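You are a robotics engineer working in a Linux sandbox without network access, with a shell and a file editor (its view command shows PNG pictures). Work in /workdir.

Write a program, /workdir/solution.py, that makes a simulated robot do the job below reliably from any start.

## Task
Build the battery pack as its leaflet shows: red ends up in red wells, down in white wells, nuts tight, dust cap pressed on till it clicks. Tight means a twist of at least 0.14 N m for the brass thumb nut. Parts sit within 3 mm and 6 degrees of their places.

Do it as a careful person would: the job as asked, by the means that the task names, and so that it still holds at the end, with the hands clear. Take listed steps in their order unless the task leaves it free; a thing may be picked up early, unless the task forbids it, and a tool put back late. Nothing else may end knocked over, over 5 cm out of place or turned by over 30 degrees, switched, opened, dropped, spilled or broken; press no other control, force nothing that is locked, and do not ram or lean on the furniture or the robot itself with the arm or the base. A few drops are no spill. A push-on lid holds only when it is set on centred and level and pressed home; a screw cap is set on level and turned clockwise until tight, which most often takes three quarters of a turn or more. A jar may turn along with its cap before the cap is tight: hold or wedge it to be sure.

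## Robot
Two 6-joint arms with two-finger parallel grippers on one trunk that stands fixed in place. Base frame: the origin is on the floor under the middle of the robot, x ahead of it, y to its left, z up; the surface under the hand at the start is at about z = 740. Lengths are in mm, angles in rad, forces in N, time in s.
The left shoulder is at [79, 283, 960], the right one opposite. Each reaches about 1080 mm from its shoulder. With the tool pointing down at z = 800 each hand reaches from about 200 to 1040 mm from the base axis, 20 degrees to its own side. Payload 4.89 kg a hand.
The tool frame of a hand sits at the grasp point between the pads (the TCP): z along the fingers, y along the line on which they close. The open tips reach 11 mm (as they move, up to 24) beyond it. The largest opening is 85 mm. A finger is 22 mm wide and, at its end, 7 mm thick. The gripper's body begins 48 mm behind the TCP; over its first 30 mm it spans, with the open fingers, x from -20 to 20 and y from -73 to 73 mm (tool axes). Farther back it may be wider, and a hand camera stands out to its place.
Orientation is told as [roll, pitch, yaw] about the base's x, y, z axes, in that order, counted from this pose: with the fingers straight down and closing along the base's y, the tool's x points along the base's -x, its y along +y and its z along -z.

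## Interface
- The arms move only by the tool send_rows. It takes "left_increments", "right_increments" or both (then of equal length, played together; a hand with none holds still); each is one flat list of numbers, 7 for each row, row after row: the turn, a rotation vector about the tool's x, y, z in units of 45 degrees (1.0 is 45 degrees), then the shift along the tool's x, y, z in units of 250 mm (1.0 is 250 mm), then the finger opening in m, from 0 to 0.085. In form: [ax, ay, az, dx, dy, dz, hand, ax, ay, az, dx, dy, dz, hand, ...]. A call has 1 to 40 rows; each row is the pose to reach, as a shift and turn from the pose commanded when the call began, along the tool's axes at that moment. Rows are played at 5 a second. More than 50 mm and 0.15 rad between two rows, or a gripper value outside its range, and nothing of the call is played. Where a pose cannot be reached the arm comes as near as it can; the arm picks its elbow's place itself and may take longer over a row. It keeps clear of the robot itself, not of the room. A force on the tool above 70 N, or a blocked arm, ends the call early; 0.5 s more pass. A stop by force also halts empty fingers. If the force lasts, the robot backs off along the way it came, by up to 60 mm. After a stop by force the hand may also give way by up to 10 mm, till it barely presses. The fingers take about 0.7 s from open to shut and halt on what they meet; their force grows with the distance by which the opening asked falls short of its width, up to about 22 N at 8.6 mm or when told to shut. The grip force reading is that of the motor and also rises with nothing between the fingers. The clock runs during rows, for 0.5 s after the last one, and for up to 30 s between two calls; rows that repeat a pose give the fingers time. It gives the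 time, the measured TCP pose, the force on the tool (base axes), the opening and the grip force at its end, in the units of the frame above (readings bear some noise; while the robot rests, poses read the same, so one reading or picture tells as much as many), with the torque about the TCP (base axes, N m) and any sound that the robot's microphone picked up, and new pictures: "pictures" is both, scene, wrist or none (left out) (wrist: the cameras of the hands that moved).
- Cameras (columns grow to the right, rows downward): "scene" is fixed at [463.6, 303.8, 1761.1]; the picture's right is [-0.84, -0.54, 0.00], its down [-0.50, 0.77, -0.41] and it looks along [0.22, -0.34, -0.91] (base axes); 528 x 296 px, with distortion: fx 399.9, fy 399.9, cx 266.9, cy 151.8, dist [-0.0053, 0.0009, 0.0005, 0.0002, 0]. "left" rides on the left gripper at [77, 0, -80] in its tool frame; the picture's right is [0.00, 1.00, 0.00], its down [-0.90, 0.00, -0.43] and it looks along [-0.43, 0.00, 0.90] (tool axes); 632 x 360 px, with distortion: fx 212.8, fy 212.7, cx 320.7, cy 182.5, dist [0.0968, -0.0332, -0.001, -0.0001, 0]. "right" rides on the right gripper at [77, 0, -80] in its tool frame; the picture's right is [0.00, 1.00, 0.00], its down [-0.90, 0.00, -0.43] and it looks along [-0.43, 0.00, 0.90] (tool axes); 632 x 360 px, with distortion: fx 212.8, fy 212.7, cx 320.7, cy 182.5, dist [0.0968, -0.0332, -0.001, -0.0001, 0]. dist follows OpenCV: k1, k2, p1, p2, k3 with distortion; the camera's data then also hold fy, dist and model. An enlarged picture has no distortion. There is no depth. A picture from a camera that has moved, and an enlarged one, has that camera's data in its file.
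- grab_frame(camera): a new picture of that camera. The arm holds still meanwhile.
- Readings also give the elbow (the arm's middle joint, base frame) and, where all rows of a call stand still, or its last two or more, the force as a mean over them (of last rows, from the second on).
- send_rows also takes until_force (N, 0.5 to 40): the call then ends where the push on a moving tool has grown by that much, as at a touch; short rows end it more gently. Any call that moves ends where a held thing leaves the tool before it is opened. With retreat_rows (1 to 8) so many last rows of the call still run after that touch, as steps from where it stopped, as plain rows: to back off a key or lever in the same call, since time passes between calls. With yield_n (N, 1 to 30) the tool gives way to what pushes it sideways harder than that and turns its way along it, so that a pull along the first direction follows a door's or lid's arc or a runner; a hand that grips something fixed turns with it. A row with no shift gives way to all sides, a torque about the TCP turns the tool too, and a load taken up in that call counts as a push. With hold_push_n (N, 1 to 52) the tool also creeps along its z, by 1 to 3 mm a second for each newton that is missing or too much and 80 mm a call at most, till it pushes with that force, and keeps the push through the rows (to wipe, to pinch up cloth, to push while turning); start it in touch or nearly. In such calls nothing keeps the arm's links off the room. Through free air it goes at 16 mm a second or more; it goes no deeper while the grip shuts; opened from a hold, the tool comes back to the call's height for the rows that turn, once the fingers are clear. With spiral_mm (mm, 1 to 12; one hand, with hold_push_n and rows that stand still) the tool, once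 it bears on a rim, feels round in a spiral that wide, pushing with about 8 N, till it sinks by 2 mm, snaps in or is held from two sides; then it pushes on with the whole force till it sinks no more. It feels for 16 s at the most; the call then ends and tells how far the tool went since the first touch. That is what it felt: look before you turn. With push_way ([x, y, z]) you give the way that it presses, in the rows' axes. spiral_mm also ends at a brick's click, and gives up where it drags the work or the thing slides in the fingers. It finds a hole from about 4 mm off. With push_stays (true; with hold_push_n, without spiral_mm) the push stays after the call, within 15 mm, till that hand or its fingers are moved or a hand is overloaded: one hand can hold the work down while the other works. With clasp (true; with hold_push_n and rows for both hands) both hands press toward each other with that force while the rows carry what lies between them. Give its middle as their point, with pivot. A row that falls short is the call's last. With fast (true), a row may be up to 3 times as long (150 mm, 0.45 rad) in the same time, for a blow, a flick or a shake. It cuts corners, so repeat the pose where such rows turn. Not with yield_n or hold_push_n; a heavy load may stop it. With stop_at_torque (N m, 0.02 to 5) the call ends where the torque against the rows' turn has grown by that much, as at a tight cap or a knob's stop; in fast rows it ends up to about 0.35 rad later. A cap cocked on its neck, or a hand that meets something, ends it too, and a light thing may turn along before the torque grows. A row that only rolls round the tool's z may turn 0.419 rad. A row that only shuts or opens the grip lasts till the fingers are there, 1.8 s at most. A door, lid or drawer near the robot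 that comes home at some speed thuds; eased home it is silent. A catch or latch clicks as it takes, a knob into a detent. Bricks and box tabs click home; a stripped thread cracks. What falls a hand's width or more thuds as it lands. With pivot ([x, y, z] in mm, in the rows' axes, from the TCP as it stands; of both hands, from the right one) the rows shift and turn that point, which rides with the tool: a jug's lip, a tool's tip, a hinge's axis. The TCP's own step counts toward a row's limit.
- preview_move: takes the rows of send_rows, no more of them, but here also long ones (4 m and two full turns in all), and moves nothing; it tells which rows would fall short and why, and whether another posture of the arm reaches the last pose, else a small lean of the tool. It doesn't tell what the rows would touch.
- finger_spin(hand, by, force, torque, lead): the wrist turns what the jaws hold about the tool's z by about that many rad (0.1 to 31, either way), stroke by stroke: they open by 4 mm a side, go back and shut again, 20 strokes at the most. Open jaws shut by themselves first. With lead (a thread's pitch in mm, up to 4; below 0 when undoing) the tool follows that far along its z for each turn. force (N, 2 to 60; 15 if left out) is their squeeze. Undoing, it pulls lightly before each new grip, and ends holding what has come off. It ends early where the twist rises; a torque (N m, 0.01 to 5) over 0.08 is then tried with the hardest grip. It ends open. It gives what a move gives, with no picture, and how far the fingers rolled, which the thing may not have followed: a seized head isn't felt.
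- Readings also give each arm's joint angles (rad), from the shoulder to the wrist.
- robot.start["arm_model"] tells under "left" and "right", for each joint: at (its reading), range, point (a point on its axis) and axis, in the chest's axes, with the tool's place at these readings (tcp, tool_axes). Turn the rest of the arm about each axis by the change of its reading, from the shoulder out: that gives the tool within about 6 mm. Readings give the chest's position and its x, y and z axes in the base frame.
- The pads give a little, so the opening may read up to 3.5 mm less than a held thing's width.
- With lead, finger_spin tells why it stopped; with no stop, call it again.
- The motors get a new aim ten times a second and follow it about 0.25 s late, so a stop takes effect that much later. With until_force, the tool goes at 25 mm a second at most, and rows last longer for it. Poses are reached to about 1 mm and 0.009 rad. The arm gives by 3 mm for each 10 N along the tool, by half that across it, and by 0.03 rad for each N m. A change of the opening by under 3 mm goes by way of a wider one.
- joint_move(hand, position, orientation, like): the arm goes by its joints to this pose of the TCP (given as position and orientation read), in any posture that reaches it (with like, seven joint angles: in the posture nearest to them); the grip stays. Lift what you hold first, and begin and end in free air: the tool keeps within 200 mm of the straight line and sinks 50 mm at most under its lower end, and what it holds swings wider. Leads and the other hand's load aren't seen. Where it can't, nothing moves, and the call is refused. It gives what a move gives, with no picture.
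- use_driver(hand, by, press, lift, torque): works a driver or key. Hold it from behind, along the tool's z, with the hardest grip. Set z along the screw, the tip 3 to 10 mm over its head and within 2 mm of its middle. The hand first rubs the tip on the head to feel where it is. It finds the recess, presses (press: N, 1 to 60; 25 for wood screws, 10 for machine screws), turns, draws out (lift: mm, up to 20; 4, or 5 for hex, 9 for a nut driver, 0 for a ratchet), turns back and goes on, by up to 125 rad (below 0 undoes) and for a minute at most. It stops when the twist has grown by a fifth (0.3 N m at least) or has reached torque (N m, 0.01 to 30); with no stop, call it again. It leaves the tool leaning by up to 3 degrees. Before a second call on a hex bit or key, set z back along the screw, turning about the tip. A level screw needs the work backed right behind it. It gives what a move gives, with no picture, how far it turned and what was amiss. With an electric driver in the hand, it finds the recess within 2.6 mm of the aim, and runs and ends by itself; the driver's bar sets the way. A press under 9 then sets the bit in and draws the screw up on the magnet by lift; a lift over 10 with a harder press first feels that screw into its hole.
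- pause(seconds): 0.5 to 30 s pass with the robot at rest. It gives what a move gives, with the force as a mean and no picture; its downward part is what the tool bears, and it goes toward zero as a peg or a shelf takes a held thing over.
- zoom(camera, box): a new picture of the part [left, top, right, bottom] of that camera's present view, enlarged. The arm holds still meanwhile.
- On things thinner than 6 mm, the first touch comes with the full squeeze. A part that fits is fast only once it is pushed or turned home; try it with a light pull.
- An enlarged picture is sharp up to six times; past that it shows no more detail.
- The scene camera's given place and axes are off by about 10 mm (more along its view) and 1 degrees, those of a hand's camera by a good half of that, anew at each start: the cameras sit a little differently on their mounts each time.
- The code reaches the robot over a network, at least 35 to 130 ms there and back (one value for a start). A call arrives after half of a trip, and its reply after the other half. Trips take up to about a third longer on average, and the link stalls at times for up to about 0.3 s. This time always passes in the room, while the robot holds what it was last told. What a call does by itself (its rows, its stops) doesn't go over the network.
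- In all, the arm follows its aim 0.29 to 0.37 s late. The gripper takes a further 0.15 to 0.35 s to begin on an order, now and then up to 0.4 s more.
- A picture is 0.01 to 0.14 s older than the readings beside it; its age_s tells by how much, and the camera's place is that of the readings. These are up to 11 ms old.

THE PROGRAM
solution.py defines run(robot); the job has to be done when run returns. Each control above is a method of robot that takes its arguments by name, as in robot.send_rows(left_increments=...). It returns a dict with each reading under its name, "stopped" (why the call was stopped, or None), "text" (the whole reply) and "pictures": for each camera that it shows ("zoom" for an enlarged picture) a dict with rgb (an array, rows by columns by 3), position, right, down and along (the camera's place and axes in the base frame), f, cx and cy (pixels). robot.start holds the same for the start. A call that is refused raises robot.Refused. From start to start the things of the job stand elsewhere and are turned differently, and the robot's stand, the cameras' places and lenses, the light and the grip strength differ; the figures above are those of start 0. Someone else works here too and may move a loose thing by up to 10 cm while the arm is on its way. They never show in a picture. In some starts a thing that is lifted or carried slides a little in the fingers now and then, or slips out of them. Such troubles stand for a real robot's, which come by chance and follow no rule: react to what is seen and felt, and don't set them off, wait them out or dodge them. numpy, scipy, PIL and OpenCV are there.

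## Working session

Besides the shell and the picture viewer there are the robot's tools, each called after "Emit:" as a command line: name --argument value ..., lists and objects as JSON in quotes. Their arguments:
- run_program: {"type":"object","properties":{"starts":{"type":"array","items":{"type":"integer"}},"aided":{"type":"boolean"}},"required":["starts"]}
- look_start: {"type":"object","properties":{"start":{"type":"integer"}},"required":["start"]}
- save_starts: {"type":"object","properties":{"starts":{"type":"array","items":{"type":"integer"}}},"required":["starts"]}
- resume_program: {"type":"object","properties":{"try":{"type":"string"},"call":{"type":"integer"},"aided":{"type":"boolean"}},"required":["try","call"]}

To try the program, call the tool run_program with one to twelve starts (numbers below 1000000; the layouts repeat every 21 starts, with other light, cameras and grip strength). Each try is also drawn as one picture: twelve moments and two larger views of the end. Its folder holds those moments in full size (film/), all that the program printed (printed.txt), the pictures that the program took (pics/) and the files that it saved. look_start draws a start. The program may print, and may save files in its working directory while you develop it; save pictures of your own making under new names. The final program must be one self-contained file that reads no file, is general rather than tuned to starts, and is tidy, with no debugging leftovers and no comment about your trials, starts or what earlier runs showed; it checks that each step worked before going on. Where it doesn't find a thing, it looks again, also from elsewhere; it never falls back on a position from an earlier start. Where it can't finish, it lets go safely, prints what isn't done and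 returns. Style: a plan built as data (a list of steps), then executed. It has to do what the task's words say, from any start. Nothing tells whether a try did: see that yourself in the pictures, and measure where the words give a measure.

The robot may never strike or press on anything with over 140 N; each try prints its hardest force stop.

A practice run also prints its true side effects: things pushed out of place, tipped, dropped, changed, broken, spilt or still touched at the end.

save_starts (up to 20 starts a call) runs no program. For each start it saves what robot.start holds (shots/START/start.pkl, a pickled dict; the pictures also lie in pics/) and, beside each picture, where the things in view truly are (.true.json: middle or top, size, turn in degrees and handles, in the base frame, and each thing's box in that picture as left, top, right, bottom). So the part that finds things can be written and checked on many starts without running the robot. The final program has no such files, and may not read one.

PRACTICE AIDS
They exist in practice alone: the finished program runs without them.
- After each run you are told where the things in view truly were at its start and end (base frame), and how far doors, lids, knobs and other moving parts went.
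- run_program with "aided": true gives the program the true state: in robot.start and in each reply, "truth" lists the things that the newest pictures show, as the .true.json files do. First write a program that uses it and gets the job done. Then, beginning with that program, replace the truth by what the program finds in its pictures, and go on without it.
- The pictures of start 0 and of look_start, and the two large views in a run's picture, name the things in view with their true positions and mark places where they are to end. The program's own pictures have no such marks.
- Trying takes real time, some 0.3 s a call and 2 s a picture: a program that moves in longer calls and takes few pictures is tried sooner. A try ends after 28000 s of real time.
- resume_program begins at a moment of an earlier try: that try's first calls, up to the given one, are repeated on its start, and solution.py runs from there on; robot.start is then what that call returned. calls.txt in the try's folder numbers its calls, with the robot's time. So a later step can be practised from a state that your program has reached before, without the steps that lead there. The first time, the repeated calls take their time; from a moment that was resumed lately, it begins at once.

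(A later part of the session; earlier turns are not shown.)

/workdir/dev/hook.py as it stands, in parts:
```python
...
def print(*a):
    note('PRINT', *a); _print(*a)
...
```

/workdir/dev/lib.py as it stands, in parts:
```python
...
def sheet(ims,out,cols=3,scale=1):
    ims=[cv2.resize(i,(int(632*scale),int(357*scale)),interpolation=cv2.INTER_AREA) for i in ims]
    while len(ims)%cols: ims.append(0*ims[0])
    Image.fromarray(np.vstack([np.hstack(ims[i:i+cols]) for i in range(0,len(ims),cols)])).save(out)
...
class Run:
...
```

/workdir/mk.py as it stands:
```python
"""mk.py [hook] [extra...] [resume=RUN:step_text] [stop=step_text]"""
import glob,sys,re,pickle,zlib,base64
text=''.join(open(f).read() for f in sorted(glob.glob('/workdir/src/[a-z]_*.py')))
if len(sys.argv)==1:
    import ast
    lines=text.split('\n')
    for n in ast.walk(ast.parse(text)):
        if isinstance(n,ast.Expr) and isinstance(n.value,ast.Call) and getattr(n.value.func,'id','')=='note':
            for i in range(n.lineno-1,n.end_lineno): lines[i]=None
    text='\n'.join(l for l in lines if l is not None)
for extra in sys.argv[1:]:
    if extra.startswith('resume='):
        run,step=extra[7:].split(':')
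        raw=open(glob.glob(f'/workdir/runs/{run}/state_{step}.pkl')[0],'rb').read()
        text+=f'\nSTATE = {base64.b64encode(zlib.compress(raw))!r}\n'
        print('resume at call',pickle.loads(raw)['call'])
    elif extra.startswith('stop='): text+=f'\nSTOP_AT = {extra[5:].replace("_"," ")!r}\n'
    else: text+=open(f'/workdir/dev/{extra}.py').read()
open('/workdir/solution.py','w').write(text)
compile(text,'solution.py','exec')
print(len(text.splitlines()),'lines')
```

```bash
cd /workdir/dev; export OMP_NUM_THREADS=1; time timeout 570 python3 k8.py '.' $(cd ../runs; ls -d 016* 017* 018*) 2>&1 | cut -c1-120
```

```text
0 cell 90 -> 89 1.0 fill 1.05 gold 0.00/0.00 sup 0.78/1368 m 1.75 flip 1.07
3 cell 0 -> 0 0.7 fill 0.32 gold 0.01/-0.01 sup 0.81/1225 m 1.01 flip 0.31
3 monitor board 90 -> 88 2.0 fill 0.98 gold 1.79/-0.00 sup 0.76/733 m 1.74 flip 1.53
0 cell 0 -> 0 0.2 fill 0.35 gold 0.01/-0.01 sup 0.77/1228 m 0.94 flip 0.33
6 cell 90 -> 90 1.0 fill 1.09 gold -0.00/0.00 sup 0.84/1298 m 1.89 flip 1.35
0 monitor board 81 -> 80 0.9 fill 0.77 gold 1.64/-0.00 sup 0.79/807 m 1.71 flip 1.70
0 sleeve 0 -> 0 0.7 fill 0.20 gold 0.01/-0.01 sup 0.82/681 m 1.16 flip 1.08
6 monitor board 0 -> 1 1.2 fill 0.19 gold 0.21/-0.01 sup 0.71/632 m 0.74 flip 0.68
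0 sleeve 90 -> 90 1.0 fill 0.97 gold 0.00/-0.00 sup 0.83/720 m 2.03 flip 1.99
6 sleeve 9 -> 9 1.0 fill 0.19 gold 0.01/-0.01 sup 0.92/780 m 1.63 flip 1.57
0 cell grid 62 -> 63 0.9 fill 0.79 gold 0.00/-0.00 sup 0.87/2176 m 1.57 flip 1.00
7 cell 180 -> 180 1.1 fill 0.22 gold -0.01/0.01 sup 0.83/1211 m 0.96 flip 0.00
8 cell 0 -> 0 0.9 fill 0.29 gold 0.01/-0.01 sup 0.79/1210 m 0.93 flip 0.34
7 sleeve 90 -> 90 1.1 fill 1.00 gold -0.00/0.00 sup 0.66/749 m 1.54 flip 1.50
7 sleeve 90 -> 90 1.5 fill 0.97 gold -0.00/0.00 sup 0.76/767 m 1.84 flip 1.80
8 monitor board 0 -> 0 0.6 fill 0.19 gold 0.59/-0.00 sup 0.84/713 m 1.19 flip 1.14
8 sleeve 0 -> 1 0.8 fill 0.32 gold 0.01/-0.01 sup 0.83/815 m 1.51 flip 1.42
7 cell grid 0 -> 0 0.5 fill 1.65 gold 0.34/0.12 sup 0.94/2156 m 2.56 flip 1.65
8 sleeve 0 -> 0 0.5 fill 0.27 gold 0.01/-0.01 sup 0.88/815 m 1.63 flip 1.52
7 contact board 17 -> 17 0.3 fill 1.16 gold 0.01/-0.01 sup 0.91/2059 m 1.94 flip 1.32
8 sleeve 0 -> 0 0.4 fill 0.07 gold 0.01/-0.01 sup 0.90/456 m 0.89 flip 0.67
7 thumb nut 180 -> 180 1.2 fill 1.08 gold 1.88/1.89 sup 0.81/835 m 1.69 flip 1.34
9 monitor board 90 -> 89 1.3 fill 1.05 gold 2.09/-0.00 sup 0.79/768 m 1.97 flip 1.83
7 thumb nut 180 -> 179 0.8 fill 1.08 gold 1.86/1.88 sup 0.76/829 m 1.57 flip 1.29
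1 monitor board 90 -> 90 1.3 fill 0.19 gold 0.52/-0.00 sup 0.75/730 m 0.93 flip 0.86
2 thumb nut 0 -> 1 0.3 fill 0.97 gold 1.64/1.62 sup 0.78/584 m 1.34 flip 0.94
1 thumb nut 180 -> 180 0.7 fill 1.08 gold 1.88/1.91 sup 0.95/829 m 1.94 flip 1.54
2 thumb nut 0 -> 1 0.5 fill 1.09 gold 1.88/1.84 sup 0.90/587 m 1.63 flip 1.22
1 thumb nut 90 -> 89 0.3 fill 0.78 gold 3.83/3.76 sup 0.77/782 m 1.25 flip 0.76
2 contact board 180 -> 179 1.3 fill 1.21 gold -0.01/0.01 sup 0.98/1066 m 1.69 flip 1.48
1 lid 0 -> 0 0.5 fill 1.24 gold 1.42/1.23 sup 0.86/1526 m 1.91 flip 1.24
2 contact board 0 -> 0 0.8 fill 1.09 gold 0.01/-0.01 sup 0.97/2072 m 2.00 flip 1.36
4 contact board 0 -> 0 0.9 fill 0.98 gold 0.01/-0.01 sup 0.93/2138 m 1.83 flip 1.22
2 monitor board 90 -> 90 1.0 fill 0.18 gold 0.10/-0.00 sup 0.75/721 m 0.93 flip 0.94
4 thumb nut 0 -> 2 0.6 fill 0.89 gold 1.62/1.57 sup 0.76/579 m 1.24 flip 0.84
5 contact board 180 -> 179 0.6 fill 1.43 gold -0.01/0.01 sup 0.92/1053 m 1.84 flip 1.61
4 thumb nut 0 -> 1 0.4 fill 0.79 gold 1.53/1.49 sup 0.92/582 m 1.35 flip 0.87
4 monitor board 90 -> 90 0.9 fill 0.28 gold 1.05/-0.00 sup 0.74/774 m 1.05 flip 0.94
5 contact board 0 -> 1 0.7 fill 1.40 gold 0.01/-0.01 sup 0.97/2082 m 2.29 flip 1.59
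5 dust cap 90 -> 91 1.1 fill 0.61 gold -0.00/0.00 sup 0.70/750 m 0.98 flip 1.02
4 monitor board 0 -> 0 0.7 fill 0.34 gold 0.40/-0.01 sup 0.72/680 m 0.93 flip 0.77
5 dust cap 180 -> 180 0.4 fill 0.89 gold -0.01/0.01 sup 0.76/908 m 1.49 flip 1.25
4 dust cap 180 -> 180 0.5 fill 0.96 gold -0.01/0.01 sup 0.97/941 m 2.07 flip 1.80
4 thumb nut 180 -> 180 0.3 fill 0.76 gold 1.51/1.53 sup 0.92/832 m 1.56 flip 1.28
5 lid 161 -> 161 0.6 fill 1.69 gold -0.01/0.01 sup 0.84/1182 m 2.18 flip 1.61
4 thumb nut 180 -> 180 0.8 fill 0.85 gold 1.60/1.62 sup 0.87/832 m 1.55 flip 1.30
5 lid 0 -> 1 1.2 fill 1.27 gold 1.42/1.18 sup 0.85/1529 m 1.91 flip 1.51
7 monitor board 90 -> 90 0.8 fill 0.36 gold 1.41/-0.00 sup 0.66/776 m 0.88 flip 0.80
0 contact board 0 -> 0 0.5 fill 1.47 gold 0.01/-0.01 sup 0.97/2220 m 2.44 flip 1.74
7 thumb nut 0 -> 1 0.7 fill 1.09 gold 1.86/1.84 sup 0.80/584 m 1.50 flip 1.10
1 cell grid 0 -> 0 1.0 fill 1.67 gold 0.43/0.33 sup 0.94/2128 m 2.57 flip 1.67
7 thumb nut 0 -> 3 0.6 fill 0.27 gold 1.86/1.85 sup 0.83/195 m 0.42 flip 0.32
7 lid 161 -> 160 0.8 fill 1.60 gold -0.01/0.01 sup 0.89/1217 m 2.17 flip 1.62
7 lid 0 -> 0 0.8 fill 1.25 gold 1.37/1.17 sup 0.86/1456 m 1.88 flip 1.38
7 lid 0 -> 0 0.8 fill 1.26 gold 1.36/1.15 sup 0.84/1464 m 1.86 flip 1.34
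7 thumb nut 0 -> 1 0.7 fill 1.09 gold 1.87/1.84 sup 0.78/580 m 1.46 flip 1.07
7 dust cap 90 -> 90 0.9 fill 0.81 gold 0.20/0.19 sup 0.94/834 m 1.74 flip 1.49
real	6m40.275s
user	11m44.318s
sys	0m20.308s
```

```bash
cd /workdir; python3 mk.py hook
```

```text
2208 lines
```

Emit:
run_program --starts '[14,15,16,17,18,19,20]'

```text
start 14: the program ran to its end; ended at 1786 s after 759 calls; force stops 0; side effects: none; picture: runs/021_start14/film.png
truly, at the start (base frame, mm): pack case middle [581.0, 128.0, 793.0], turned 71.0 degrees; purple cell middle [799.0, -94.0, 775.0], turned 59.0 degrees; purple cell middle [692.0, 200.0, 780.0], turned -40.0 degrees; purple cell middle [677.0, 93.0, 775.0], turned -11.0 degrees; purple cell middle [744.0, 252.0, 780.0], turned 60.0 degrees; purple cell middle [721.0, 74.0, 775.0], turned -22.0 degrees; purple cell middle [777.0, -40.0, 775.0], turned 159.0 degrees; green monitor board middle [825.0, 256.0, 777.0], turned -59.0 degrees; white sleeve middle [634.0, 259.0, 756.0], turned 55.0 degrees; white sleeve middle [812.0, 52.0, 756.0], turned -180.0 degrees; orange cell grid middle [560.0, -32.0, 744.0], turned -120.0 degrees; blue contact board middle [791.0, -363.0, 744.0], turned 100.0 degrees; grey pack lid middle [845.0, -209.0, 748.0], turned -105.0 degrees; brass thumb nut middle [895.0, -74.0, 746.0], turned 24.0 degrees; brass thumb nut middle [768.0, -255.0, 746.0], turned 144.0 degrees; red dust cap middle [707.0, -48.0, 747.0], turned 146.0 degrees
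truly, at the end (base frame, mm): pack case middle [581.0, 125.0, 793.0], turned 69.0 degrees; purple cell middle [589.0, 95.0, 780.0], turned 114.0 degrees; purple cell middle [555.0, 108.0, 780.0], turned 43.0 degrees; purple cell middle [564.0, 131.0, 780.0], turned 81.0 degrees; purple cell middle [573.0, 154.0, 780.0], turned 125.0 degrees; purple cell middle [597.0, 119.0, 780.0], turned 82.0 degrees; purple cell middle [606.0, 142.0, 780.0], turned -98.0 degrees; green monitor board middle [581.0, 125.0, 777.0], turned -111.0 degrees; white sleeve middle [598.0, 170.0, 776.0], turned 126.0 degrees; white sleeve middle [564.0, 80.0, 776.0], turned -44.0 degrees; orange cell grid middle [581.0, 124.0, 796.0], turned -111.0 degrees; blue contact board middle [581.0, 124.0, 819.0], turned -111.0 degrees; grey pack lid middle [581.0, 124.0, 831.0], turned -111.0 degrees; brass thumb nut middle [598.0, 170.0, 837.0], turned -4.0 degrees; brass thumb nut middle [564.0, 80.0, 837.0], turned 118.0 degrees; red dust cap middle [581.0, 124.0, 838.0], turned -111.0 degrees
monitor board: the monitor board slipped out of the fingers
sleeve 1: the sleeve slipped out of the fingers
thumb nut 1: the thumb nut slipped out of the fingers
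The battery pack is built.

start 15: the program ran to its end; ended at 3484 s after 1498 calls; force stops 0; side effects: none; picture: runs/021_start15/film.png
truly, at the start (base frame, mm): pack case middle [790.0, 43.0, 793.0], turned 177.0 degrees; purple cell middle [681.0, 209.0, 775.0], turned 78.0 degrees; purple cell middle [729.0, 324.0, 780.0], turned -33.0 degrees; purple cell middle [886.0, 383.0, 775.0], turned 26.0 degrees; purple cell middle [774.0, 382.0, 780.0], turned 67.0 degrees; purple cell middle [897.0, 25.0, 775.0], turned 121.0 degrees; purple cell middle [949.0, 321.0, 775.0], turned 172.0 degrees; green monitor board middle [864.0, 285.0, 777.0], turned -109.0 degrees; white sleeve middle [944.0, 51.0, 756.0], turned -178.0 degrees; white sleeve middle [921.0, 220.0, 764.0], turned 0.0 degrees; orange cell grid middle [777.0, 160.0, 744.0], turned 157.0 degrees; blue contact board middle [763.0, -99.0, 744.0], turned 107.0 degrees; grey pack lid middle [886.0, -96.0, 748.0], turned -107.0 degrees; brass thumb nut middle [592.0, 40.0, 746.0], turned 104.0 degrees; brass thumb nut middle [714.0, -209.0, 746.0], turned -59.0 degrees; red dust cap middle [1008.0, -177.0, 747.0], turned 113.0 degrees
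truly, at the end (base frame, mm): pack case middle [790.0, 43.0, 793.0], turned 177.0 degrees; purple cell middle [789.0, 25.0, 780.0], turned 73.0 degrees; purple cell middle [764.0, 27.0, 780.0], turned -38.0 degrees; purple cell middle [766.0, 62.0, 780.0], turned -20.0 degrees; purple cell middle [814.0, 23.0, 780.0], turned 55.0 degrees; purple cell middle [815.0, 59.0, 780.0], turned 133.0 degrees; purple cell middle [790.0, 61.0, 780.0], turned -151.0 degrees; green monitor board middle [790.0, 43.0, 777.0], turned 177.0 degrees; white sleeve middle [742.0, 46.0, 776.0], turned 165.0 degrees; white sleeve middle [838.0, 40.0, 776.0], turned -75.0 degrees; orange cell grid middle [777.0, 160.0, 744.0], turned 157.0 degrees; blue contact board middle [763.0, -99.0, 744.0], turned 107.0 degrees; grey pack lid middle [886.0, -96.0, 748.0], turned -107.0 degrees; brass thumb nut middle [592.0, 40.0, 746.0], turned 104.0 degrees; brass thumb nut middle [714.0, -209.0, 746.0], turned -59.0 degrees; red dust cap middle [1008.0, -177.0, 747.0], turned 113.0 degrees
sleeve 2: the sleeve is nowhere to be seen
sleeve 2: the sleeve is nowhere to be seen
sleeve 2: the sleeve is nowhere to be seen
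sleeve 2: the sleeve is nowhere to be seen
sleeve 2: the sleeve is nowhere to be seen
sleeve 2: the sleeve is nowhere to be seen
cell grid: out of development time
Not done: cell grid, contact board, lid, thumb nut 1, thumb nut 2, snug nut 2, tighten nut 1, tighten nut 2, retighten nut 1, dust cap

start 16: the program ran to its end; ended at 1646 s after 664 calls; force stops 0; side effects: none; picture: runs/021_start16/film.png
truly, at the start (base frame, mm): pack case middle [766.0, 113.0, 793.0], turned 170.0 degrees; purple cell middle [856.0, 272.0, 775.0], turned -152.0 degrees; purple cell middle [728.0, 280.0, 780.0], turned -46.0 degrees; purple cell middle [733.0, 25.0, 775.0], turned 91.0 degrees; purple cell middle [785.0, 326.0, 780.0], turned 54.0 degrees; purple cell middle [813.0, 7.0, 775.0], turned -176.0 degrees; purple cell middle [625.0, -87.0, 775.0], turned -93.0 degrees; green monitor board middle [928.0, 290.0, 777.0], turned -75.0 degrees; white sleeve middle [675.0, 369.0, 756.0], turned 63.0 degrees; white sleeve middle [623.0, -49.0, 756.0], turned -29.0 degrees; orange cell grid middle [591.0, 83.0, 744.0], turned -92.0 degrees; blue contact board middle [811.0, -123.0, 744.0], turned 104.0 degrees; grey pack lid middle [898.0, -115.0, 748.0], turned -90.0 degrees; brass thumb nut middle [684.0, -295.0, 746.0], turned -139.0 degrees; brass thumb nut middle [676.0, -121.0, 746.0], turned -150.0 degrees; red dust cap middle [691.0, -68.0, 747.0], turned -40.0 degrees
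truly, at the end (base frame, mm): pack case middle [767.0, 115.0, 793.0], turned 169.0 degrees; purple cell middle [795.0, 127.0, 780.0], turned 165.0 degrees; purple cell middle [739.0, 102.0, 780.0], turned -58.0 degrees; purple cell middle [746.0, 137.0, 780.0], turned 90.0 degrees; purple cell middle [788.0, 92.0, 780.0], turned 45.0 degrees; purple cell middle [770.0, 132.0, 780.0], turned -147.0 degrees; purple cell middle [764.0, 97.0, 780.0], turned -116.0 degrees; green monitor board middle [767.0, 115.0, 777.0], turned 168.0 degrees; white sleeve middle [814.0, 105.0, 776.0], turned 85.0 degrees; white sleeve middle [720.0, 123.0, 776.0], turned -10.0 degrees; orange cell grid middle [767.0, 114.0, 796.0], turned -11.0 degrees; blue contact board middle [767.0, 114.0, 819.0], turned 169.0 degrees; grey pack lid middle [767.0, 115.0, 831.0], turned 169.0 degrees; brass thumb nut middle [720.0, 124.0, 837.0], turned -151.0 degrees; brass thumb nut middle [814.0, 105.0, 837.0], turned -140.0 degrees; red dust cap middle [767.0, 115.0, 838.0], turned -11.0 degrees
monitor board: the monitor board does not go in
monitor board: the monitor board slipped out of the fingers
The battery pack is built.

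start 17: the program ran to its end; ended at 1733 s after 716 calls; force stops 0; side effects: none; picture: runs/021_start17/film.png
truly, at the start (base frame, mm): pack case middle [475.0, 156.0, 793.0], turned 13.0 degrees; purple cell middle [583.0, 81.0, 775.0], turned -166.0 degrees; purple cell middle [596.0, 203.0, 780.0], turned -41.0 degrees; purple cell middle [656.0, -15.0, 775.0], turned -11.0 degrees; purple cell middle [649.0, 254.0, 780.0], turned 59.0 degrees; purple cell middle [586.0, 4.0, 775.0], turned -155.0 degrees; purple cell middle [490.0, 60.0, 775.0], turned -90.0 degrees; green monitor board middle [739.0, 246.0, 777.0], turned -85.0 degrees; white sleeve middle [619.0, -42.0, 756.0], turned 68.0 degrees; white sleeve middle [550.0, 259.0, 756.0], turned 164.0 degrees; orange cell grid middle [675.0, -356.0, 744.0], turned -20.0 degrees; blue contact board middle [684.0, -132.0, 744.0], turned -87.0 degrees; grey pack lid middle [484.0, -237.0, 748.0], turned 157.0 degrees; brass thumb nut middle [697.0, 37.0, 746.0], turned 164.0 degrees; brass thumb nut middle [616.0, -214.0, 746.0], turned -158.0 degrees; red dust cap middle [425.0, -74.0, 747.0], turned 113.0 degrees
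truly, at the end (base frame, mm): pack case middle [475.0, 157.0, 793.0], turned 11.0 degrees; purple cell middle [454.0, 135.0, 780.0], turned -132.0 degrees; purple cell middle [447.0, 170.0, 780.0], turned -19.0 degrees; purple cell middle [503.0, 144.0, 780.0], turned 27.0 degrees; purple cell middle [497.0, 180.0, 780.0], turned 66.0 degrees; purple cell middle [472.0, 175.0, 780.0], turned 179.0 degrees; purple cell middle [478.0, 140.0, 780.0], turned 66.0 degrees; green monitor board middle [475.0, 158.0, 777.0], turned 11.0 degrees; white sleeve middle [522.0, 166.0, 776.0], turned 112.0 degrees; white sleeve middle [428.0, 149.0, 776.0], turned 178.0 degrees; orange cell grid middle [475.0, 158.0, 796.0], turned 10.0 degrees; blue contact board middle [475.0, 158.0, 819.0], turned -169.0 degrees; grey pack lid middle [475.0, 157.0, 831.0], turned -169.0 degrees; brass thumb nut middle [522.0, 166.0, 837.0], turned -176.0 degrees; brass thumb nut middle [428.0, 148.0, 837.0], turned -159.0 degrees; red dust cap middle [475.0, 158.0, 838.0], turned 11.0 degrees
cell 6: the cell slipped out of the fingers
thumb nut 1: the thumb nut slipped out of the fingers
thumb nut 2: the thumb nut slipped out of the fingers
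The battery pack is built.

start 18: the program ran to its end; ended at 1300 s after 552 calls; force stops 0; side effects: none; picture: runs/021_start18/film.png
truly, at the start (base frame, mm): pack case middle [583.0, 93.0, 793.0], turned -166.0 degrees; purple cell middle [422.0, 389.0, 775.0], turned -8.0 degrees; purple cell middle [615.0, 290.0, 780.0], turned -34.0 degrees; purple cell middle [784.0, 82.0, 775.0], turned 27.0 degrees; purple cell middle [661.0, 347.0, 780.0], turned 66.0 degrees; purple cell middle [495.0, 183.0, 775.0], turned 38.0 degrees; purple cell middle [525.0, -8.0, 775.0], turned -179.0 degrees; green monitor board middle [752.0, 327.0, 777.0], turned -80.0 degrees; white sleeve middle [559.0, 294.0, 756.0], turned 142.0 degrees; white sleeve middle [847.0, 327.0, 756.0], turned -173.0 degrees; orange cell grid middle [453.0, 15.0, 744.0], turned -84.0 degrees; blue contact board middle [889.0, -211.0, 744.0], turned -163.0 degrees; grey pack lid middle [789.0, -27.0, 748.0], turned 100.0 degrees; brass thumb nut middle [705.0, 114.0, 746.0], turned 126.0 degrees; brass thumb nut middle [700.0, -68.0, 746.0], turned 164.0 degrees; red dust cap middle [589.0, -32.0, 747.0], turned -15.0 degrees
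truly, at the end (base frame, mm): pack case middle [582.0, 95.0, 793.0], turned -165.0 degrees; purple cell middle [563.0, 71.0, 780.0], turned 127.0 degrees; purple cell middle [578.0, 112.0, 780.0], turned -18.0 degrees; purple cell middle [602.0, 118.0, 780.0], turned 53.0 degrees; purple cell middle [611.0, 84.0, 780.0], turned 79.0 degrees; purple cell middle [587.0, 78.0, 780.0], turned 71.0 degrees; purple cell middle [553.0, 106.0, 780.0], turned 160.0 degrees; green monitor board middle [582.0, 95.0, 777.0], turned 15.0 degrees; white sleeve middle [629.0, 107.0, 776.0], turned 161.0 degrees; white sleeve middle [536.0, 83.0, 776.0], turned -87.0 degrees; orange cell grid middle [582.0, 94.0, 796.0], turned 15.0 degrees; blue contact board middle [582.0, 95.0, 819.0], turned -165.0 degrees; grey pack lid middle [582.0, 95.0, 831.0], turned -165.0 degrees; brass thumb nut middle [536.0, 83.0, 837.0], turned 145.0 degrees; brass thumb nut middle [629.0, 107.0, 837.0], turned 56.0 degrees; red dust cap middle [582.0, 95.0, 838.0], turned 15.0 degrees
The battery pack is built.

start 19: the program ran to its end; ended at 3328 s after 1390 calls; force stops 0; side effects: none; picture: runs/021_start19/film.png
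truly, at the start (base frame, mm): pack case middle [588.0, 144.0, 793.0], turned -28.0 degrees; purple cell middle [693.0, 226.0, 775.0], turned -161.0 degrees; purple cell middle [655.0, 353.0, 780.0], turned -58.0 degrees; purple cell middle [590.0, -3.0, 775.0], turned 128.0 degrees; purple cell middle [721.0, 386.0, 780.0], turned 42.0 degrees; purple cell middle [481.0, 317.0, 775.0], turned -37.0 degrees; purple cell middle [693.0, 34.0, 775.0], turned 127.0 degrees; green monitor board middle [845.0, 339.0, 777.0], turned -94.0 degrees; white sleeve middle [783.0, -104.0, 764.0], turned -31.0 degrees; white sleeve middle [766.0, -64.0, 764.0], turned 156.0 degrees; orange cell grid middle [672.0, -97.0, 744.0], turned 74.0 degrees; blue contact board middle [796.0, -89.0, 744.0], turned -71.0 degrees; grey pack lid middle [803.0, 54.0, 748.0], turned -46.0 degrees; brass thumb nut middle [758.0, -310.0, 746.0], turned 90.0 degrees; brass thumb nut middle [682.0, -263.0, 746.0], turned 120.0 degrees; red dust cap middle [912.0, -241.0, 747.0], turned 54.0 degrees
truly, at the end (base frame, mm): pack case middle [588.0, 144.0, 793.0], turned -28.0 degrees; purple cell middle [619.0, 148.0, 780.0], turned 140.0 degrees; purple cell middle [574.0, 172.0, 780.0], turned -130.0 degrees; purple cell middle [557.0, 140.0, 780.0], turned 130.0 degrees; purple cell middle [579.0, 128.0, 780.0], turned -54.0 degrees; purple cell middle [602.0, 116.0, 780.0], turned 27.0 degrees; purple cell middle [596.0, 160.0, 780.0], turned 74.0 degrees; green monitor board middle [588.0, 144.0, 777.0], turned 152.0 degrees; white sleeve middle [783.0, -104.0, 764.0], turned -31.0 degrees; white sleeve middle [766.0, -64.0, 764.0], turned 156.0 degrees; orange cell grid middle [672.0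, -97.0, 744.0], turned 74.0 degrees; blue contact board middle [796.0, -89.0, 744.0], turned -71.0 degrees; grey pack lid middle [803.0, 54.0, 748.0], turned -46.0 degrees; brass thumb nut middle [758.0, -310.0, 746.0], turned 90.0 degrees; brass thumb nut middle [682.0, -263.0, 746.0], turned 120.0 degrees; red dust cap middle [912.0, -241.0, 747.0], turned 54.0 degrees
cell 1: the cell slipped out of the fingers
cell 3: the cell slipped out of the fingers
cell 3: the cell slipped out of the fingers
cell 3: the cell slipped out of the fingers
sleeve 1: the sleeve is nowhere to be seen
sleeve 1: the sleeve is nowhere to be seen
sleeve 1: the sleeve is nowhere to be seen
sleeve 1: the sleeve is nowhere to be seen
sleeve 1: the sleeve is nowhere to be seen
sleeve 1: out of development time
Not done: sleeve 1, sleeve 2, cell grid, contact board, lid, thumb nut 1, thumb nut 2, snug nut 2, tighten nut 1, tighten nut 2, retighten nut 1, dust cap

start 20: the program ran to its end; ended at 1342 s after 571 calls; force stops 0; side effects: none; picture: runs/021_start20/film.png
truly, at the start (base frame, mm): pack case middle [666.0, -154.0, 793.0], turned -92.0 degrees; purple cell middle [682.0, 5.0, 775.0], turned 23.0 degrees; purple cell middle [655.0, 186.0, 780.0], turned -65.0 degrees; purple cell middle [678.0, -327.0, 775.0], turned -165.0 degrees; purple cell middle [724.0, 212.0, 780.0], turned 35.0 degrees; purple cell middle [821.0, 247.0, 775.0], turned -49.0 degrees; purple cell middle [706.0, -259.0, 775.0], turned -33.0 degrees; green monitor board middle [816.0, 173.0, 777.0], turned -89.0 degrees; white sleeve middle [722.0, -49.0, 756.0], turned -172.0 degrees; white sleeve middle [512.0, -43.0, 756.0], turned 25.0 degrees; orange cell grid middle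 [508.0, -136.0, 744.0], turned -140.0 degrees; blue contact board middle [793.0, -408.0, 744.0], turned 106.0 degrees; grey pack lid middle [790.0, -92.0, 748.0], turned -105.0 degrees; brass thumb nut middle [837.0, -187.0, 746.0], turned -42.0 degrees; brass thumb nut middle [720.0, -311.0, 746.0], turned -21.0 degrees; red dust cap middle [817.0, -268.0, 747.0], turned 14.0 degrees
truly, at the end (base frame, mm): pack case middle [665.0, -154.0, 793.0], turned -92.0 degrees; purple cell middle [646.0, -178.0, 780.0], turned 77.0 degrees; purple cell middle [647.0, -153.0, 780.0], turned -151.0 degrees; purple cell middle [647.0, -128.0, 780.0], turned -82.0 degrees; purple cell middle [684.0, -129.0, 780.0], turned -59.0 degrees; purple cell middle [682.0, -179.0, 780.0], turned 149.0 degrees; purple cell middle [682.0, -154.0, 780.0], turned 75.0 degrees; green monitor board middle [664.0, -154.0, 777.0], turned -92.0 degrees; white sleeve middle [663.0, -201.0, 776.0], turned 143.0 degrees; white sleeve middle [667.0, -106.0, 776.0], turned 77.0 degrees; orange cell grid middle [665.0, -154.0, 796.0], turned -92.0 degrees; blue contact board middle [665.0, -154.0, 819.0], turned -92.0 degrees; grey pack lid middle [665.0, -154.0, 831.0], turned -92.0 degrees; brass thumb nut middle [663.0, -202.0, 837.0], turned -31.0 degrees; brass thumb nut middle [667.0, -106.0, 837.0], turned -119.0 degrees; red dust cap middle [665.0, -154.0, 838.0], turned 89.0 degrees
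sleeve 2: the sleeve has slid in the fingers
The battery pack is built.
```

Emit:
look_start --start 19

```text
time_s: 0.0
left_position: [614.8, 286.4, 1116.7]
left_orientation: [0.0, 0.0, 0.0]
left_contact_force: [0.4, 0.4, 0.5]
left_ft_torque: [0.03, 0.03, 0.0]
left_finger_gap: 85.2
left_finger_force: 0.1
left_joint angles: [-0.002, 0.148, 0.0, 1.477, 1.627, 1.571, -0.002]
left_elbow: [122.3, 413.3, 1380.1]
right_position: [538.5, -269.2, 1112.2]
right_orientation: [0.0, 0.0, 0.0]
right_contact_force: [-0.1, 0.4, -0.1]
right_ft_torque: [-0.01, -0.03, 0.0]
right_finger_gap: 85.2
right_finger_force: 0.0
right_joint angles: [0.035, -0.017, 0.0, 1.665, 1.649, 1.571, 0.035]
right_elbow: [53.3, -411.6, 1385.5]
chest position: [0.1, -0.1, 960.2]
chest axes: [[1.0, -0.0002, 0.0], [0.0002, 1.0, 0.0], [0.0, 0.0, 1.0]]
pictures: runs/022_start19/pics/000_scene.png, runs/022_start19/pics/000_right.png, runs/022_start19/pics/000_left.png
```

```bash
cd /workdir
grep -n "survey\|seek\|PRINT\|part " runs/021_start15/log.txt | cut -c1-420 | sed -n '1,1p;8,30p' ; echo; grep -n "survey\|seek\|PRINT\|part " runs/021_start19/log.txt | cut -c1-420 | sed -n '1,1p;18,40p'; tail -qn1 runs/021*/log.txt
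```

```text
3: 115.9 c66 survey [('cell gr', 776, 160), ('contact', 762, -98), ('lid', 886, -96), ('monitor', 864, 284), ('cell', 884, 382), ('cell', 896, 24), ('cell', 946, 320), ('cell', 774, 382), ('cell', 680, 208), ('cell', 728, 324), ('dust ca', 1006, -178), ('thumb n', 592, 40), ('thumb n', 712, -208), ('sleeve', 944, 50), ('sleeve', 924, 220)]
69: 413.5 c228 #34 v53 part 0.34 sup 0.83/241 at [604.21 -51.61 740.  ] d [ 0.85  0.94 -0.  ] [ 0. -0. 30.]
82: 457.1 c255 #40 v59 part 0.80 sup 0.77/161 at [864.12 285.12 745.  ] d [1.08 0.29 5.  ] [0.   0.   0.61]
93: 503.5 c281 #46 v65 part 0.93 sup 0.95/173 at [944.2  50.7 740. ] d [0.2 0.7 0. ] [ 0. -0. -0.]
98: 545.8 c300 #48 v67 part 0.46 sup 1.00/173 at [603.18 -52.35 740.  ] d [ 0.33 -0.21 -0.  ] [ 0.  0. 30.]
109: 597.5 c327 #54 v73 part 0.60 sup 0.55/173 at [923.69 221.54 740.  ] d [-0.31  1.54  0.  ] [0. 0. 0.]
111: 648.4 c354 #56 v82 seek [998.69 245.54 761.  ] fill 0.65 tilt 2.21 sup 0.31/725 at [999.37 255.87 762.73] d [ 0.68 10.34  1.73] [ 73.3  118.4  -57.42]
112: 684.9 c366 #57 v86 seek [989.69 125.54 777.  ] fill 0.94 tilt 1.54 sup 0.34/750 at [1002.32  119.21  747.65] d [ 12.63  -6.32 -29.35] [ 85.29 -26.06  25.07]
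113: 779.4 c417 #58 v102 seek [924. 220. 756.] fill 0.24 tilt 1.89 sup 0.27/725 at [894.96 220.06 783.58] d [-29.04   0.06  27.58] [ -3.25 108.37  -2.87]
114: 814.5 c429 #59 v106 seek [819. 415. 745.] fill 0.98 tilt 1.57 sup 0.33/725 at [829.01 414.86 742.27] d [10.01 -0.14 -2.73] [84.8  57.32 85.17]
115: 849.1 c441 #60 v110 seek [994. 256. 756.] fill 0.60 tilt 2.35 sup 0.40/724 at [997.87 256.18 765.48] d [3.87 0.18 9.48] [ 93.2  103.44 -33.16]
116: 887.2 c452 #61 v114 seek [981. 112. 777.] fill 0.91 tilt 1.61 sup 0.31/751 at [1002.25  119.74  747.69] d [ 21.25   7.74 -29.31] [ 90.63 -21.89  22.63]
117: 921.0 c464 #62 v118 seek [862. 462. 756.] fill 0.72 tilt 1.49 sup 0.38/681 at [866.   470.8  746.79] d [ 4.    8.8  -9.21] [-13.69  84.43 -15.65]
118: 953.6 c475 #63 v122 seek [948.  61. 817.] fill 0.73 tilt 2.15 sup 0.32/584 at [997.84 122.55 764.79] d [ 49.84  61.55 -52.21] [ 77.34 110.9  -59.03]
119: 988.4 c487 #64 v126 seek [892. 460. 756.] fill 0.58 tilt 1.58 sup 0.51/800 at [904.99 496.36 746.38] d [12.99 36.36 -9.62] [   4.27  126.02 -124.82]
120:1023.1 c499 #65 v130 seek [915.  10. 857.] fill 0.16 tilt 1.22 sup 0.35/727 at [960.93  32.79 823.9 ] d [ 45.93  22.79 -33.1 ] [44.07 59.2  57.71]
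121:1023.1 c499 PRINT sleeve 2: the sleeve is nowhere to be seen
122:1083.1 c523 #66 v138 seek [998.69 242.54 753.  ] fill 0.66 tilt 2.21 sup 0.32/725 at [999.08 255.61 763.91] d [ 0.39 13.07 10.91] [  59.8  -132.54   67.81]
123:1117.4 c534 #67 v142 seek [992.69 122.54 777.  ] fill 0.76 tilt 2.21 sup 0.30/725 at [999.18 122.67 762.45] d [  6.49   0.13 -14.55] [ 81.07 109.03 -51.23]
124:1211.0 c586 #68 v158 seek [854. 312. 756.] fill 0.27 tilt 1.56 sup 0.30/737 at [854.01 295.53 755.7 ] d [  0.01 -16.47  -0.3 ] [ 79.44  67.93 -91.51]
125:1246.6 c598 #69 v162 seek [978. 109. 777.] fill 0.78 tilt 2.17 sup 0.30/725 at [998.77 121.04 762.64] d [ 20.77  12.04 -14.36] [ 89.58  98.22 -50.43]
126:1280.8 c610 #70 v166 seek [834. 262. 756.] fill 0.18 tilt 1.63 sup 0.38/752 at [849.98 284.34 756.2 ] d [15.98 22.34  0.2 ] [ 91.17 -20.19 -10.69]
127:1317.4 c622 #71 v170 seek [915.  10. 857.] fill 0.18 tilt 1.61 sup 0.28/572 at [949.73  40.67 865.92] d [34.73 30.67  8.92] [-62.12  81.44  76.77]
128:1357.9 c636 #72 v174 seek [988. -96. 756.] fill 0.54 tilt 1.54 sup 0.56/664 at [999.75 -78.17 751.26] d [11.75 17.83 -4.74] [-18.61 115.87 120.07]

3: 111.6 c63 survey [('cell gr', 670, -98), ('contact', 794, -90), ('lid', 804, 52), ('monitor', 846, 338), ('cell', 654, 350), ('cell', 692, 32), ('cell', 720, 384), ('cell', 692, 224), ('cell', 590, -4), ('cell', 480, 316), ('dust ca', 910, -242), ('thumb n', 680, -264), ('thumb n', 754, -310), ('sleeve', 618, 300)]
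106: 968.2 c449 #46 v113 part 0.49 sup 0.97/241 at [692.93 225.97 740.  ] d [0.93 1.97 0.  ] [0. 0. 0.]
122:1058.0 c492 #52 v119 part 0.69 sup 0.83/161 at [845.16 339.29 745.  ] d [1.13 1.04 5.  ] [0.   0.   4.55]
133:1107.2 c517 #58 v125 part 0.30 sup 0.23/173 at [616.43 293.32 740.  ] d [-1.57 -6.68  0.  ] [-0.  0.  0.]
134:1154.5 c541 #59 v133 seek [711. 405. 849.] fill 0.21 tilt 1.54 sup 0.23/666 at [708.42 382.92 843.3 ] d [ -2.58 -22.08  -5.7 ] [  66.4    85.79 -105.07]
135:1188.7 c552 #60 v137 seek [672. 417. 761.] fill 0.64 tilt 1.58 sup 0.38/654 at [652.98 414.77 743.19] d [-19.02  -2.23 -17.81] [ 83.96 -59.45 -83.96]
136:1284.0 c604 #61 v153 seek [786. 460. 756.] fill 0.58 tilt 1.85 sup 0.41/749 at [804.03 496.38 752.47] d [18.03 36.38 -3.53] [104.42  20.19 -11.85]
137:1319.8 c616 #62 v157 seek [965. 409. 745.] fill 0.95 tilt 1.59 sup 0.24/760 at [995.11 415.21 736.48] d [30.11  6.21 -8.52] [ 60.88 -75.49 -60.51]
138:1354.8 c628 #63 v161 seek [618. 300. 756.] fill -0.04 tilt 1.58 sup 0.33/749 at [634.29 283.04 751.67] d [ 16.29 -16.96  -4.33] [-64.58  68.17  44.93]
139:1392.1 c641 #64 v165 seek [893.  73. 753.] fill 0.74 tilt 2.32 sup 0.35/724 at [895.35  96.66 763.73] d [ 2.35 23.66 10.73] [  54.24 -145.14   64.66]
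140:1427.6 c654 #65 v169 seek [882. 222. 756.] fill 0.46 tilt 1.62 sup 0.45/751 at [888.85 220.15 747.78] d [ 6.85 -1.85 -8.22] [ 72.76  67.01 -59.45]
141:1461.3 c665 #66 v173 seek [899. 412. 745.] fill 0.96 tilt 1.57 sup 0.21/725 at [919.05 414.75 742.78] d [20.05  2.75 -2.22] [69.05 69.33 68.76]
142:1503.1 c680 #67 v177 seek [ 896. -130.  756.] fill 0.30 tilt 1.55 sup 0.37/661 at [ 907.54 -110.86  746.61] d [11.54 19.14 -9.39] [-46.87  96.8  101.64]
143:1539.8 c692 #68 v181 seek [779. 412. 745.] fill 0.94 tilt 1.57 sup 0.26/703 at [771.11 414.78 743.27] d [-7.89  2.78 -1.73] [ 1.87 90.14  1.46]
144:1539.8 c692 PRINT sleeve 1: the sleeve is nowhere to be seen
145:1597.5 c715 #69 v189 seek [711. 405. 849.] fill 0.22 tilt 1.75 sup 0.24/694 at [706.97 385.04 850.92] d [ -4.03 -19.96   1.92] [ 71.78  96.7  -94.06]
146:1630.7 c726 #70 v193 seek [675. 420. 753.] fill 0.57 tilt 1.57 sup 0.35/607 at [652.92 414.74 743.14] d [-22.08  -5.26  -9.86] [ 51.81 -78.86 -52.45]
147:1729.9 c780 #71 v209 seek [882. 224. 756.] fill 0.44 tilt 1.60 sup 0.43/749 at [889.05 220.09 747.96] d [ 7.05 -3.91 -8.04] [ 90.32 -20.36  24.58]
148:1771.9 c794 #72 v213 seek [902. -44. 745.] fill 0.19 tilt 2.61 sup 0.51/691 at [917.43  -7.1  783.65] d [15.43 36.9  38.65] [ 101.31 -116.25  -25.59]
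149:1812.0 c808 #73 v217 seek [762. 460. 756.] fill 0.75 tilt 1.66 sup 0.43/739 at [797.8  470.25 749.97] d [35.8  10.25 -6.03] [-106.61  -42.9    96.72]
150:1850.8 c821 #74 v221 seek [893. -89. 761.] fill 0.28 tilt 1.55 sup 0.34/631 at [904.86 -60.06 746.96] d [ 11.86  28.94 -14.04] [-61.11  80.72  86.27]
151:1890.8 c835 #75 v225 seek [830. 360. 756.] fill 0.24 tilt 1.86 sup 0.34/749 at [832.09 345.94 758.7 ] d [  2.09 -14.06   2.7 ] [-15.95 132.68  97.96]
152:1930.1 c849 #76 v229 seek [ 836. -281.  745.] fill 0.94 tilt 1.60 sup 0.28/712 at [ 857.58 -280.26  743.07] d [21.58  0.74 -1.93] [65.34 73.53 62.21]
153:1969.7 c863 #77 v233 seek [316. 210. 756.] fill 0.52 tilt 1.60 sup 0.25/736 at [305.05 220.85 742.25] d [-10.95  10.85 -13.75] [ 70.62  70.79 -68.97]
1786.1 c759 real 1969 cpu 119
3483.8 c1498 real 3342 cpu 733
1646.3 c664 real 1841 cpu 83
1732.6 c716 real 1949 cpu 123
1299.7 c552 real 1492 cpu 50
3327.9 c1390 real 3145 cpu 676
1342.2 c571 real 1546 cpu 49
```

```bash
cd /workdir/dev; export OMP_NUM_THREADS=1; cat > n7.py <<'E'
from lib import *
R=Run('021_start15'); S=Run('021_start19')
print([ (i,e['tool'][:3,3].round()) for i,e in enumerate(S.L[:12])])
sheet([R[73].rgb,R[74].rgb,R[100].rgb,R[101].rgb,S[7].rgb,S[9].rgb],'../v/a.png',2)
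E
python3 n7.py; sed -n 104,111p ../runs/021_start15/log.txt | cut -c1-170; tail -32 ../runs/021_start15/log.txt | head -24| cut -c1-170
```

```text
[(0, array([ 559.,  320., 1060.])), (1, array([ 690.,  220., 1060.])), (2, array([ 800.,  320., 1060.])), (3, array([ 800.,  110., 1060.])), (4, array([ 560.,  110., 1060.])), (5, array([ 450.,  250., 1061.])), (6, array([ 560., -320., 1060.])), (7, array([ 690., -219., 1060.])), (8, array([ 800., -321., 1060.])), (9, array([ 801., -110., 1061.])), (10, array([ 560., -110., 1060.])), (11, array([ 450., -250., 1060.]))]
 576.3 c316 peck [0. 0.] to [-0.03 -0.3   8.5 ] False [0.4 0.  0.4] [0.01 0.03 0.01]
 583.4 c321 #52 v71 case sup 0.90/294 at [789.88  42.68 740.  ] d [-0.03  0.06  0.  ] [-0. -0. -0.]
 583.4 c322 #53 v72 seated sup 0.99/144 at [741.97  45.96 760.53] d [-0.02  0.44  0.53] [ 0.04  0.   -0.  ]
 583.4 c322 == sleeve 2
 583.4 c322 grasp left sleeve at [924. 220.] cost 54.9 yaw 0.52 lean 0 w 13 tilt 0.00 rise 0.0
 597.5 c327 #54 v73 part 0.60 sup 0.55/173 at [923.69 221.54 740.  ] d [-0.31  1.54  0.  ] [0. 0. 0.]
 601.4 c330 #55 v74 near 0.44 [-0.93 -0.69] sup 0.45/173 at [922.51 220.71 740.  ] d [-1.18 -0.83 -0.  ] [-0.  0.  0.]
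 648.4 c354 #56 v82 seek [998.69 245.54 761.  ] fill 0.65 tilt 2.21 sup 0.31/725 at [999.37 255.87 762.73] d [ 0.68 10.34  1.73] [ 73.3  118.4  -57.42]
2835.6 c1216 #106 v362 seek [998.69 239.54 753.  ] fill 0.64 tilt 2.01 sup 0.33/725 at [999.68 255.61 762.24] d [ 0.99 16.07  9.24] [109.82  45.13 -36.57]
2868.5 c1228 #107 v366 seek [992.69 122.54 777.  ] fill 0.91 tilt 1.51 sup 0.27/800 at [1002.63   87.86  746.53] d [  9.94 -34.68 -30.47] [-30.53 106.99 114.16]
2961.1 c1280 #108 v382 seek [836. 262. 756.] fill 0.18 tilt 1.52 sup 0.35/731 at [839.43 253.97 754.41] d [ 3.43 -8.03 -1.59] [-54.94  72.9   53.7 ]
3000.8 c1294 #109 v386 seek [915. -26. 857.] fill 0.14 tilt 2.75 sup 0.24/381 at [941.02  29.48 894.49] d [26.02 55.48 37.49] [-17.96 156.81  -5.35]
3038.6 c1307 #110 v390 seek [1164.  384.  756.] fill 0.91 tilt 1.57 sup 0.26/725 at [1125.15  414.4   743.35] d [-38.85  30.4  -12.65] [-95.51  47.96 -95.38]
3070.8 c1318 #111 v394 seek [930.  28. 841.] fill 0.18 tilt 1.47 sup 0.28/725 at [963.24  35.36 821.48] d [ 33.24   7.36 -19.52] [ -4.45  84.49 -13.59]
3104.5 c1330 #112 v398 seek [856. 254. 756.] fill 0.17 tilt 1.60 sup 0.42/761 at [865.51 251.66 755.77] d [ 9.51 -2.34 -0.23] [ 67.9  -81.43 -89.01]
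3138.0 c1342 #113 v402 seek [879. 490. 761.] fill 0.55 tilt 1.55 sup 0.42/686 at [865.7  470.81 746.74] d [-13.3  -19.19 -14.26] [58.04 74.42 59.06]
3171.1 c1354 #114 v406 seek [862. 482. 756.] fill 0.79 tilt 1.62 sup 0.43/735 at [872.18 464.49 749.8 ] d [ 10.18 -17.51  -6.2 ] [-82.73 -50.05 -47.75]
3204.4 c1366 #115 v410 seek [1002.    1.  745.] fill 0.53 tilt 1.58 sup 0.39/657 at [999.05  -3.04 747.16] d [-2.95 -4.04  2.16] [ 65.58  75.27 -74.97]
3204.4 c1366 PRINT sleeve 2: the sleeve is nowhere to be seen
3262.2 c1390 #116 v418 seek [998.69 242.54 753.  ] fill 0.53 tilt 1.98 sup 0.35/725 at [1000.01  255.83  761.42] d [ 1.33 13.29  8.42] [ 78.43 101.93 -72.97]
3295.1 c1402 #117 v422 seek [992.69 122.54 777.  ] fill 0.79 tilt 2.17 sup 0.30/724 at [999.01 122.05 762.31] d [  6.32  -0.48 -14.69] [124.54   3.39   1.95]
3388.7 c1454 #118 v438 seek [926. 220. 756.] fill 0.16 tilt 0.01 sup 0.92/820 at [921.28 220.06 747.95] d [-4.72  0.06 -8.05] [   0.41    0.11 -110.4 ]
3388.7 c1454 grasp left sleeve at [921.28 220.06] cost 42.7 yaw 1.21 lean -0.45 w 13 tilt 0.44 rise 0.0
3406.6 c1460 #119 v440 near 0.90 [-0.04  0.04] sup 1.00/101 at [921.51 220.6  747.95] d [-0.58  0.03 -0.  ] [-0. -0. -0.]
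3411.8 c1463 gap 12.6 [-5.84  0.   38.48] [-5.79  0.18 38.39]
3430.7 c1468 aside [603. -52.] -0.37436730353124403 0.0
3434.3 c1470 grasp left sleeve at [603. -52.] cost 3.0 yaw -0.52 lean 0 w 13 tilt 0.00 rise 0.0
3439.5 c1474 #120 v441 part 0.90 sup 1.00/173 at [601.98 -50.57 740.  ] d [-1.6   0.73 -0.  ] [ 0. -0. 30.]
3442.7 c1477 #121 v442 near 0.93 [ 0.04 -0.09] sup 0.90/173 at [602.04 -50.74 740.  ] d [ 0.14 -0.12  0.  ] [ 0. -0.  0.]
3448.4 c1480 gap 13.0 [ 0.83  0.   36.6 ] [ 0.85  0.41 36.6 ]
3457.5 c1485 #122 v443 grip sup 0.63/100 at [838.9   39.45 861.  ] d [ 0.17 -0.16  0.  ] [ 0. -0.  0.]
3457.5 c1486 #123 v444 case sup 0.88/348 at [789.77  42.91 740.  ] d [ 0.12 -0.23 -0.  ] [-0.   -0.    0.12]
```

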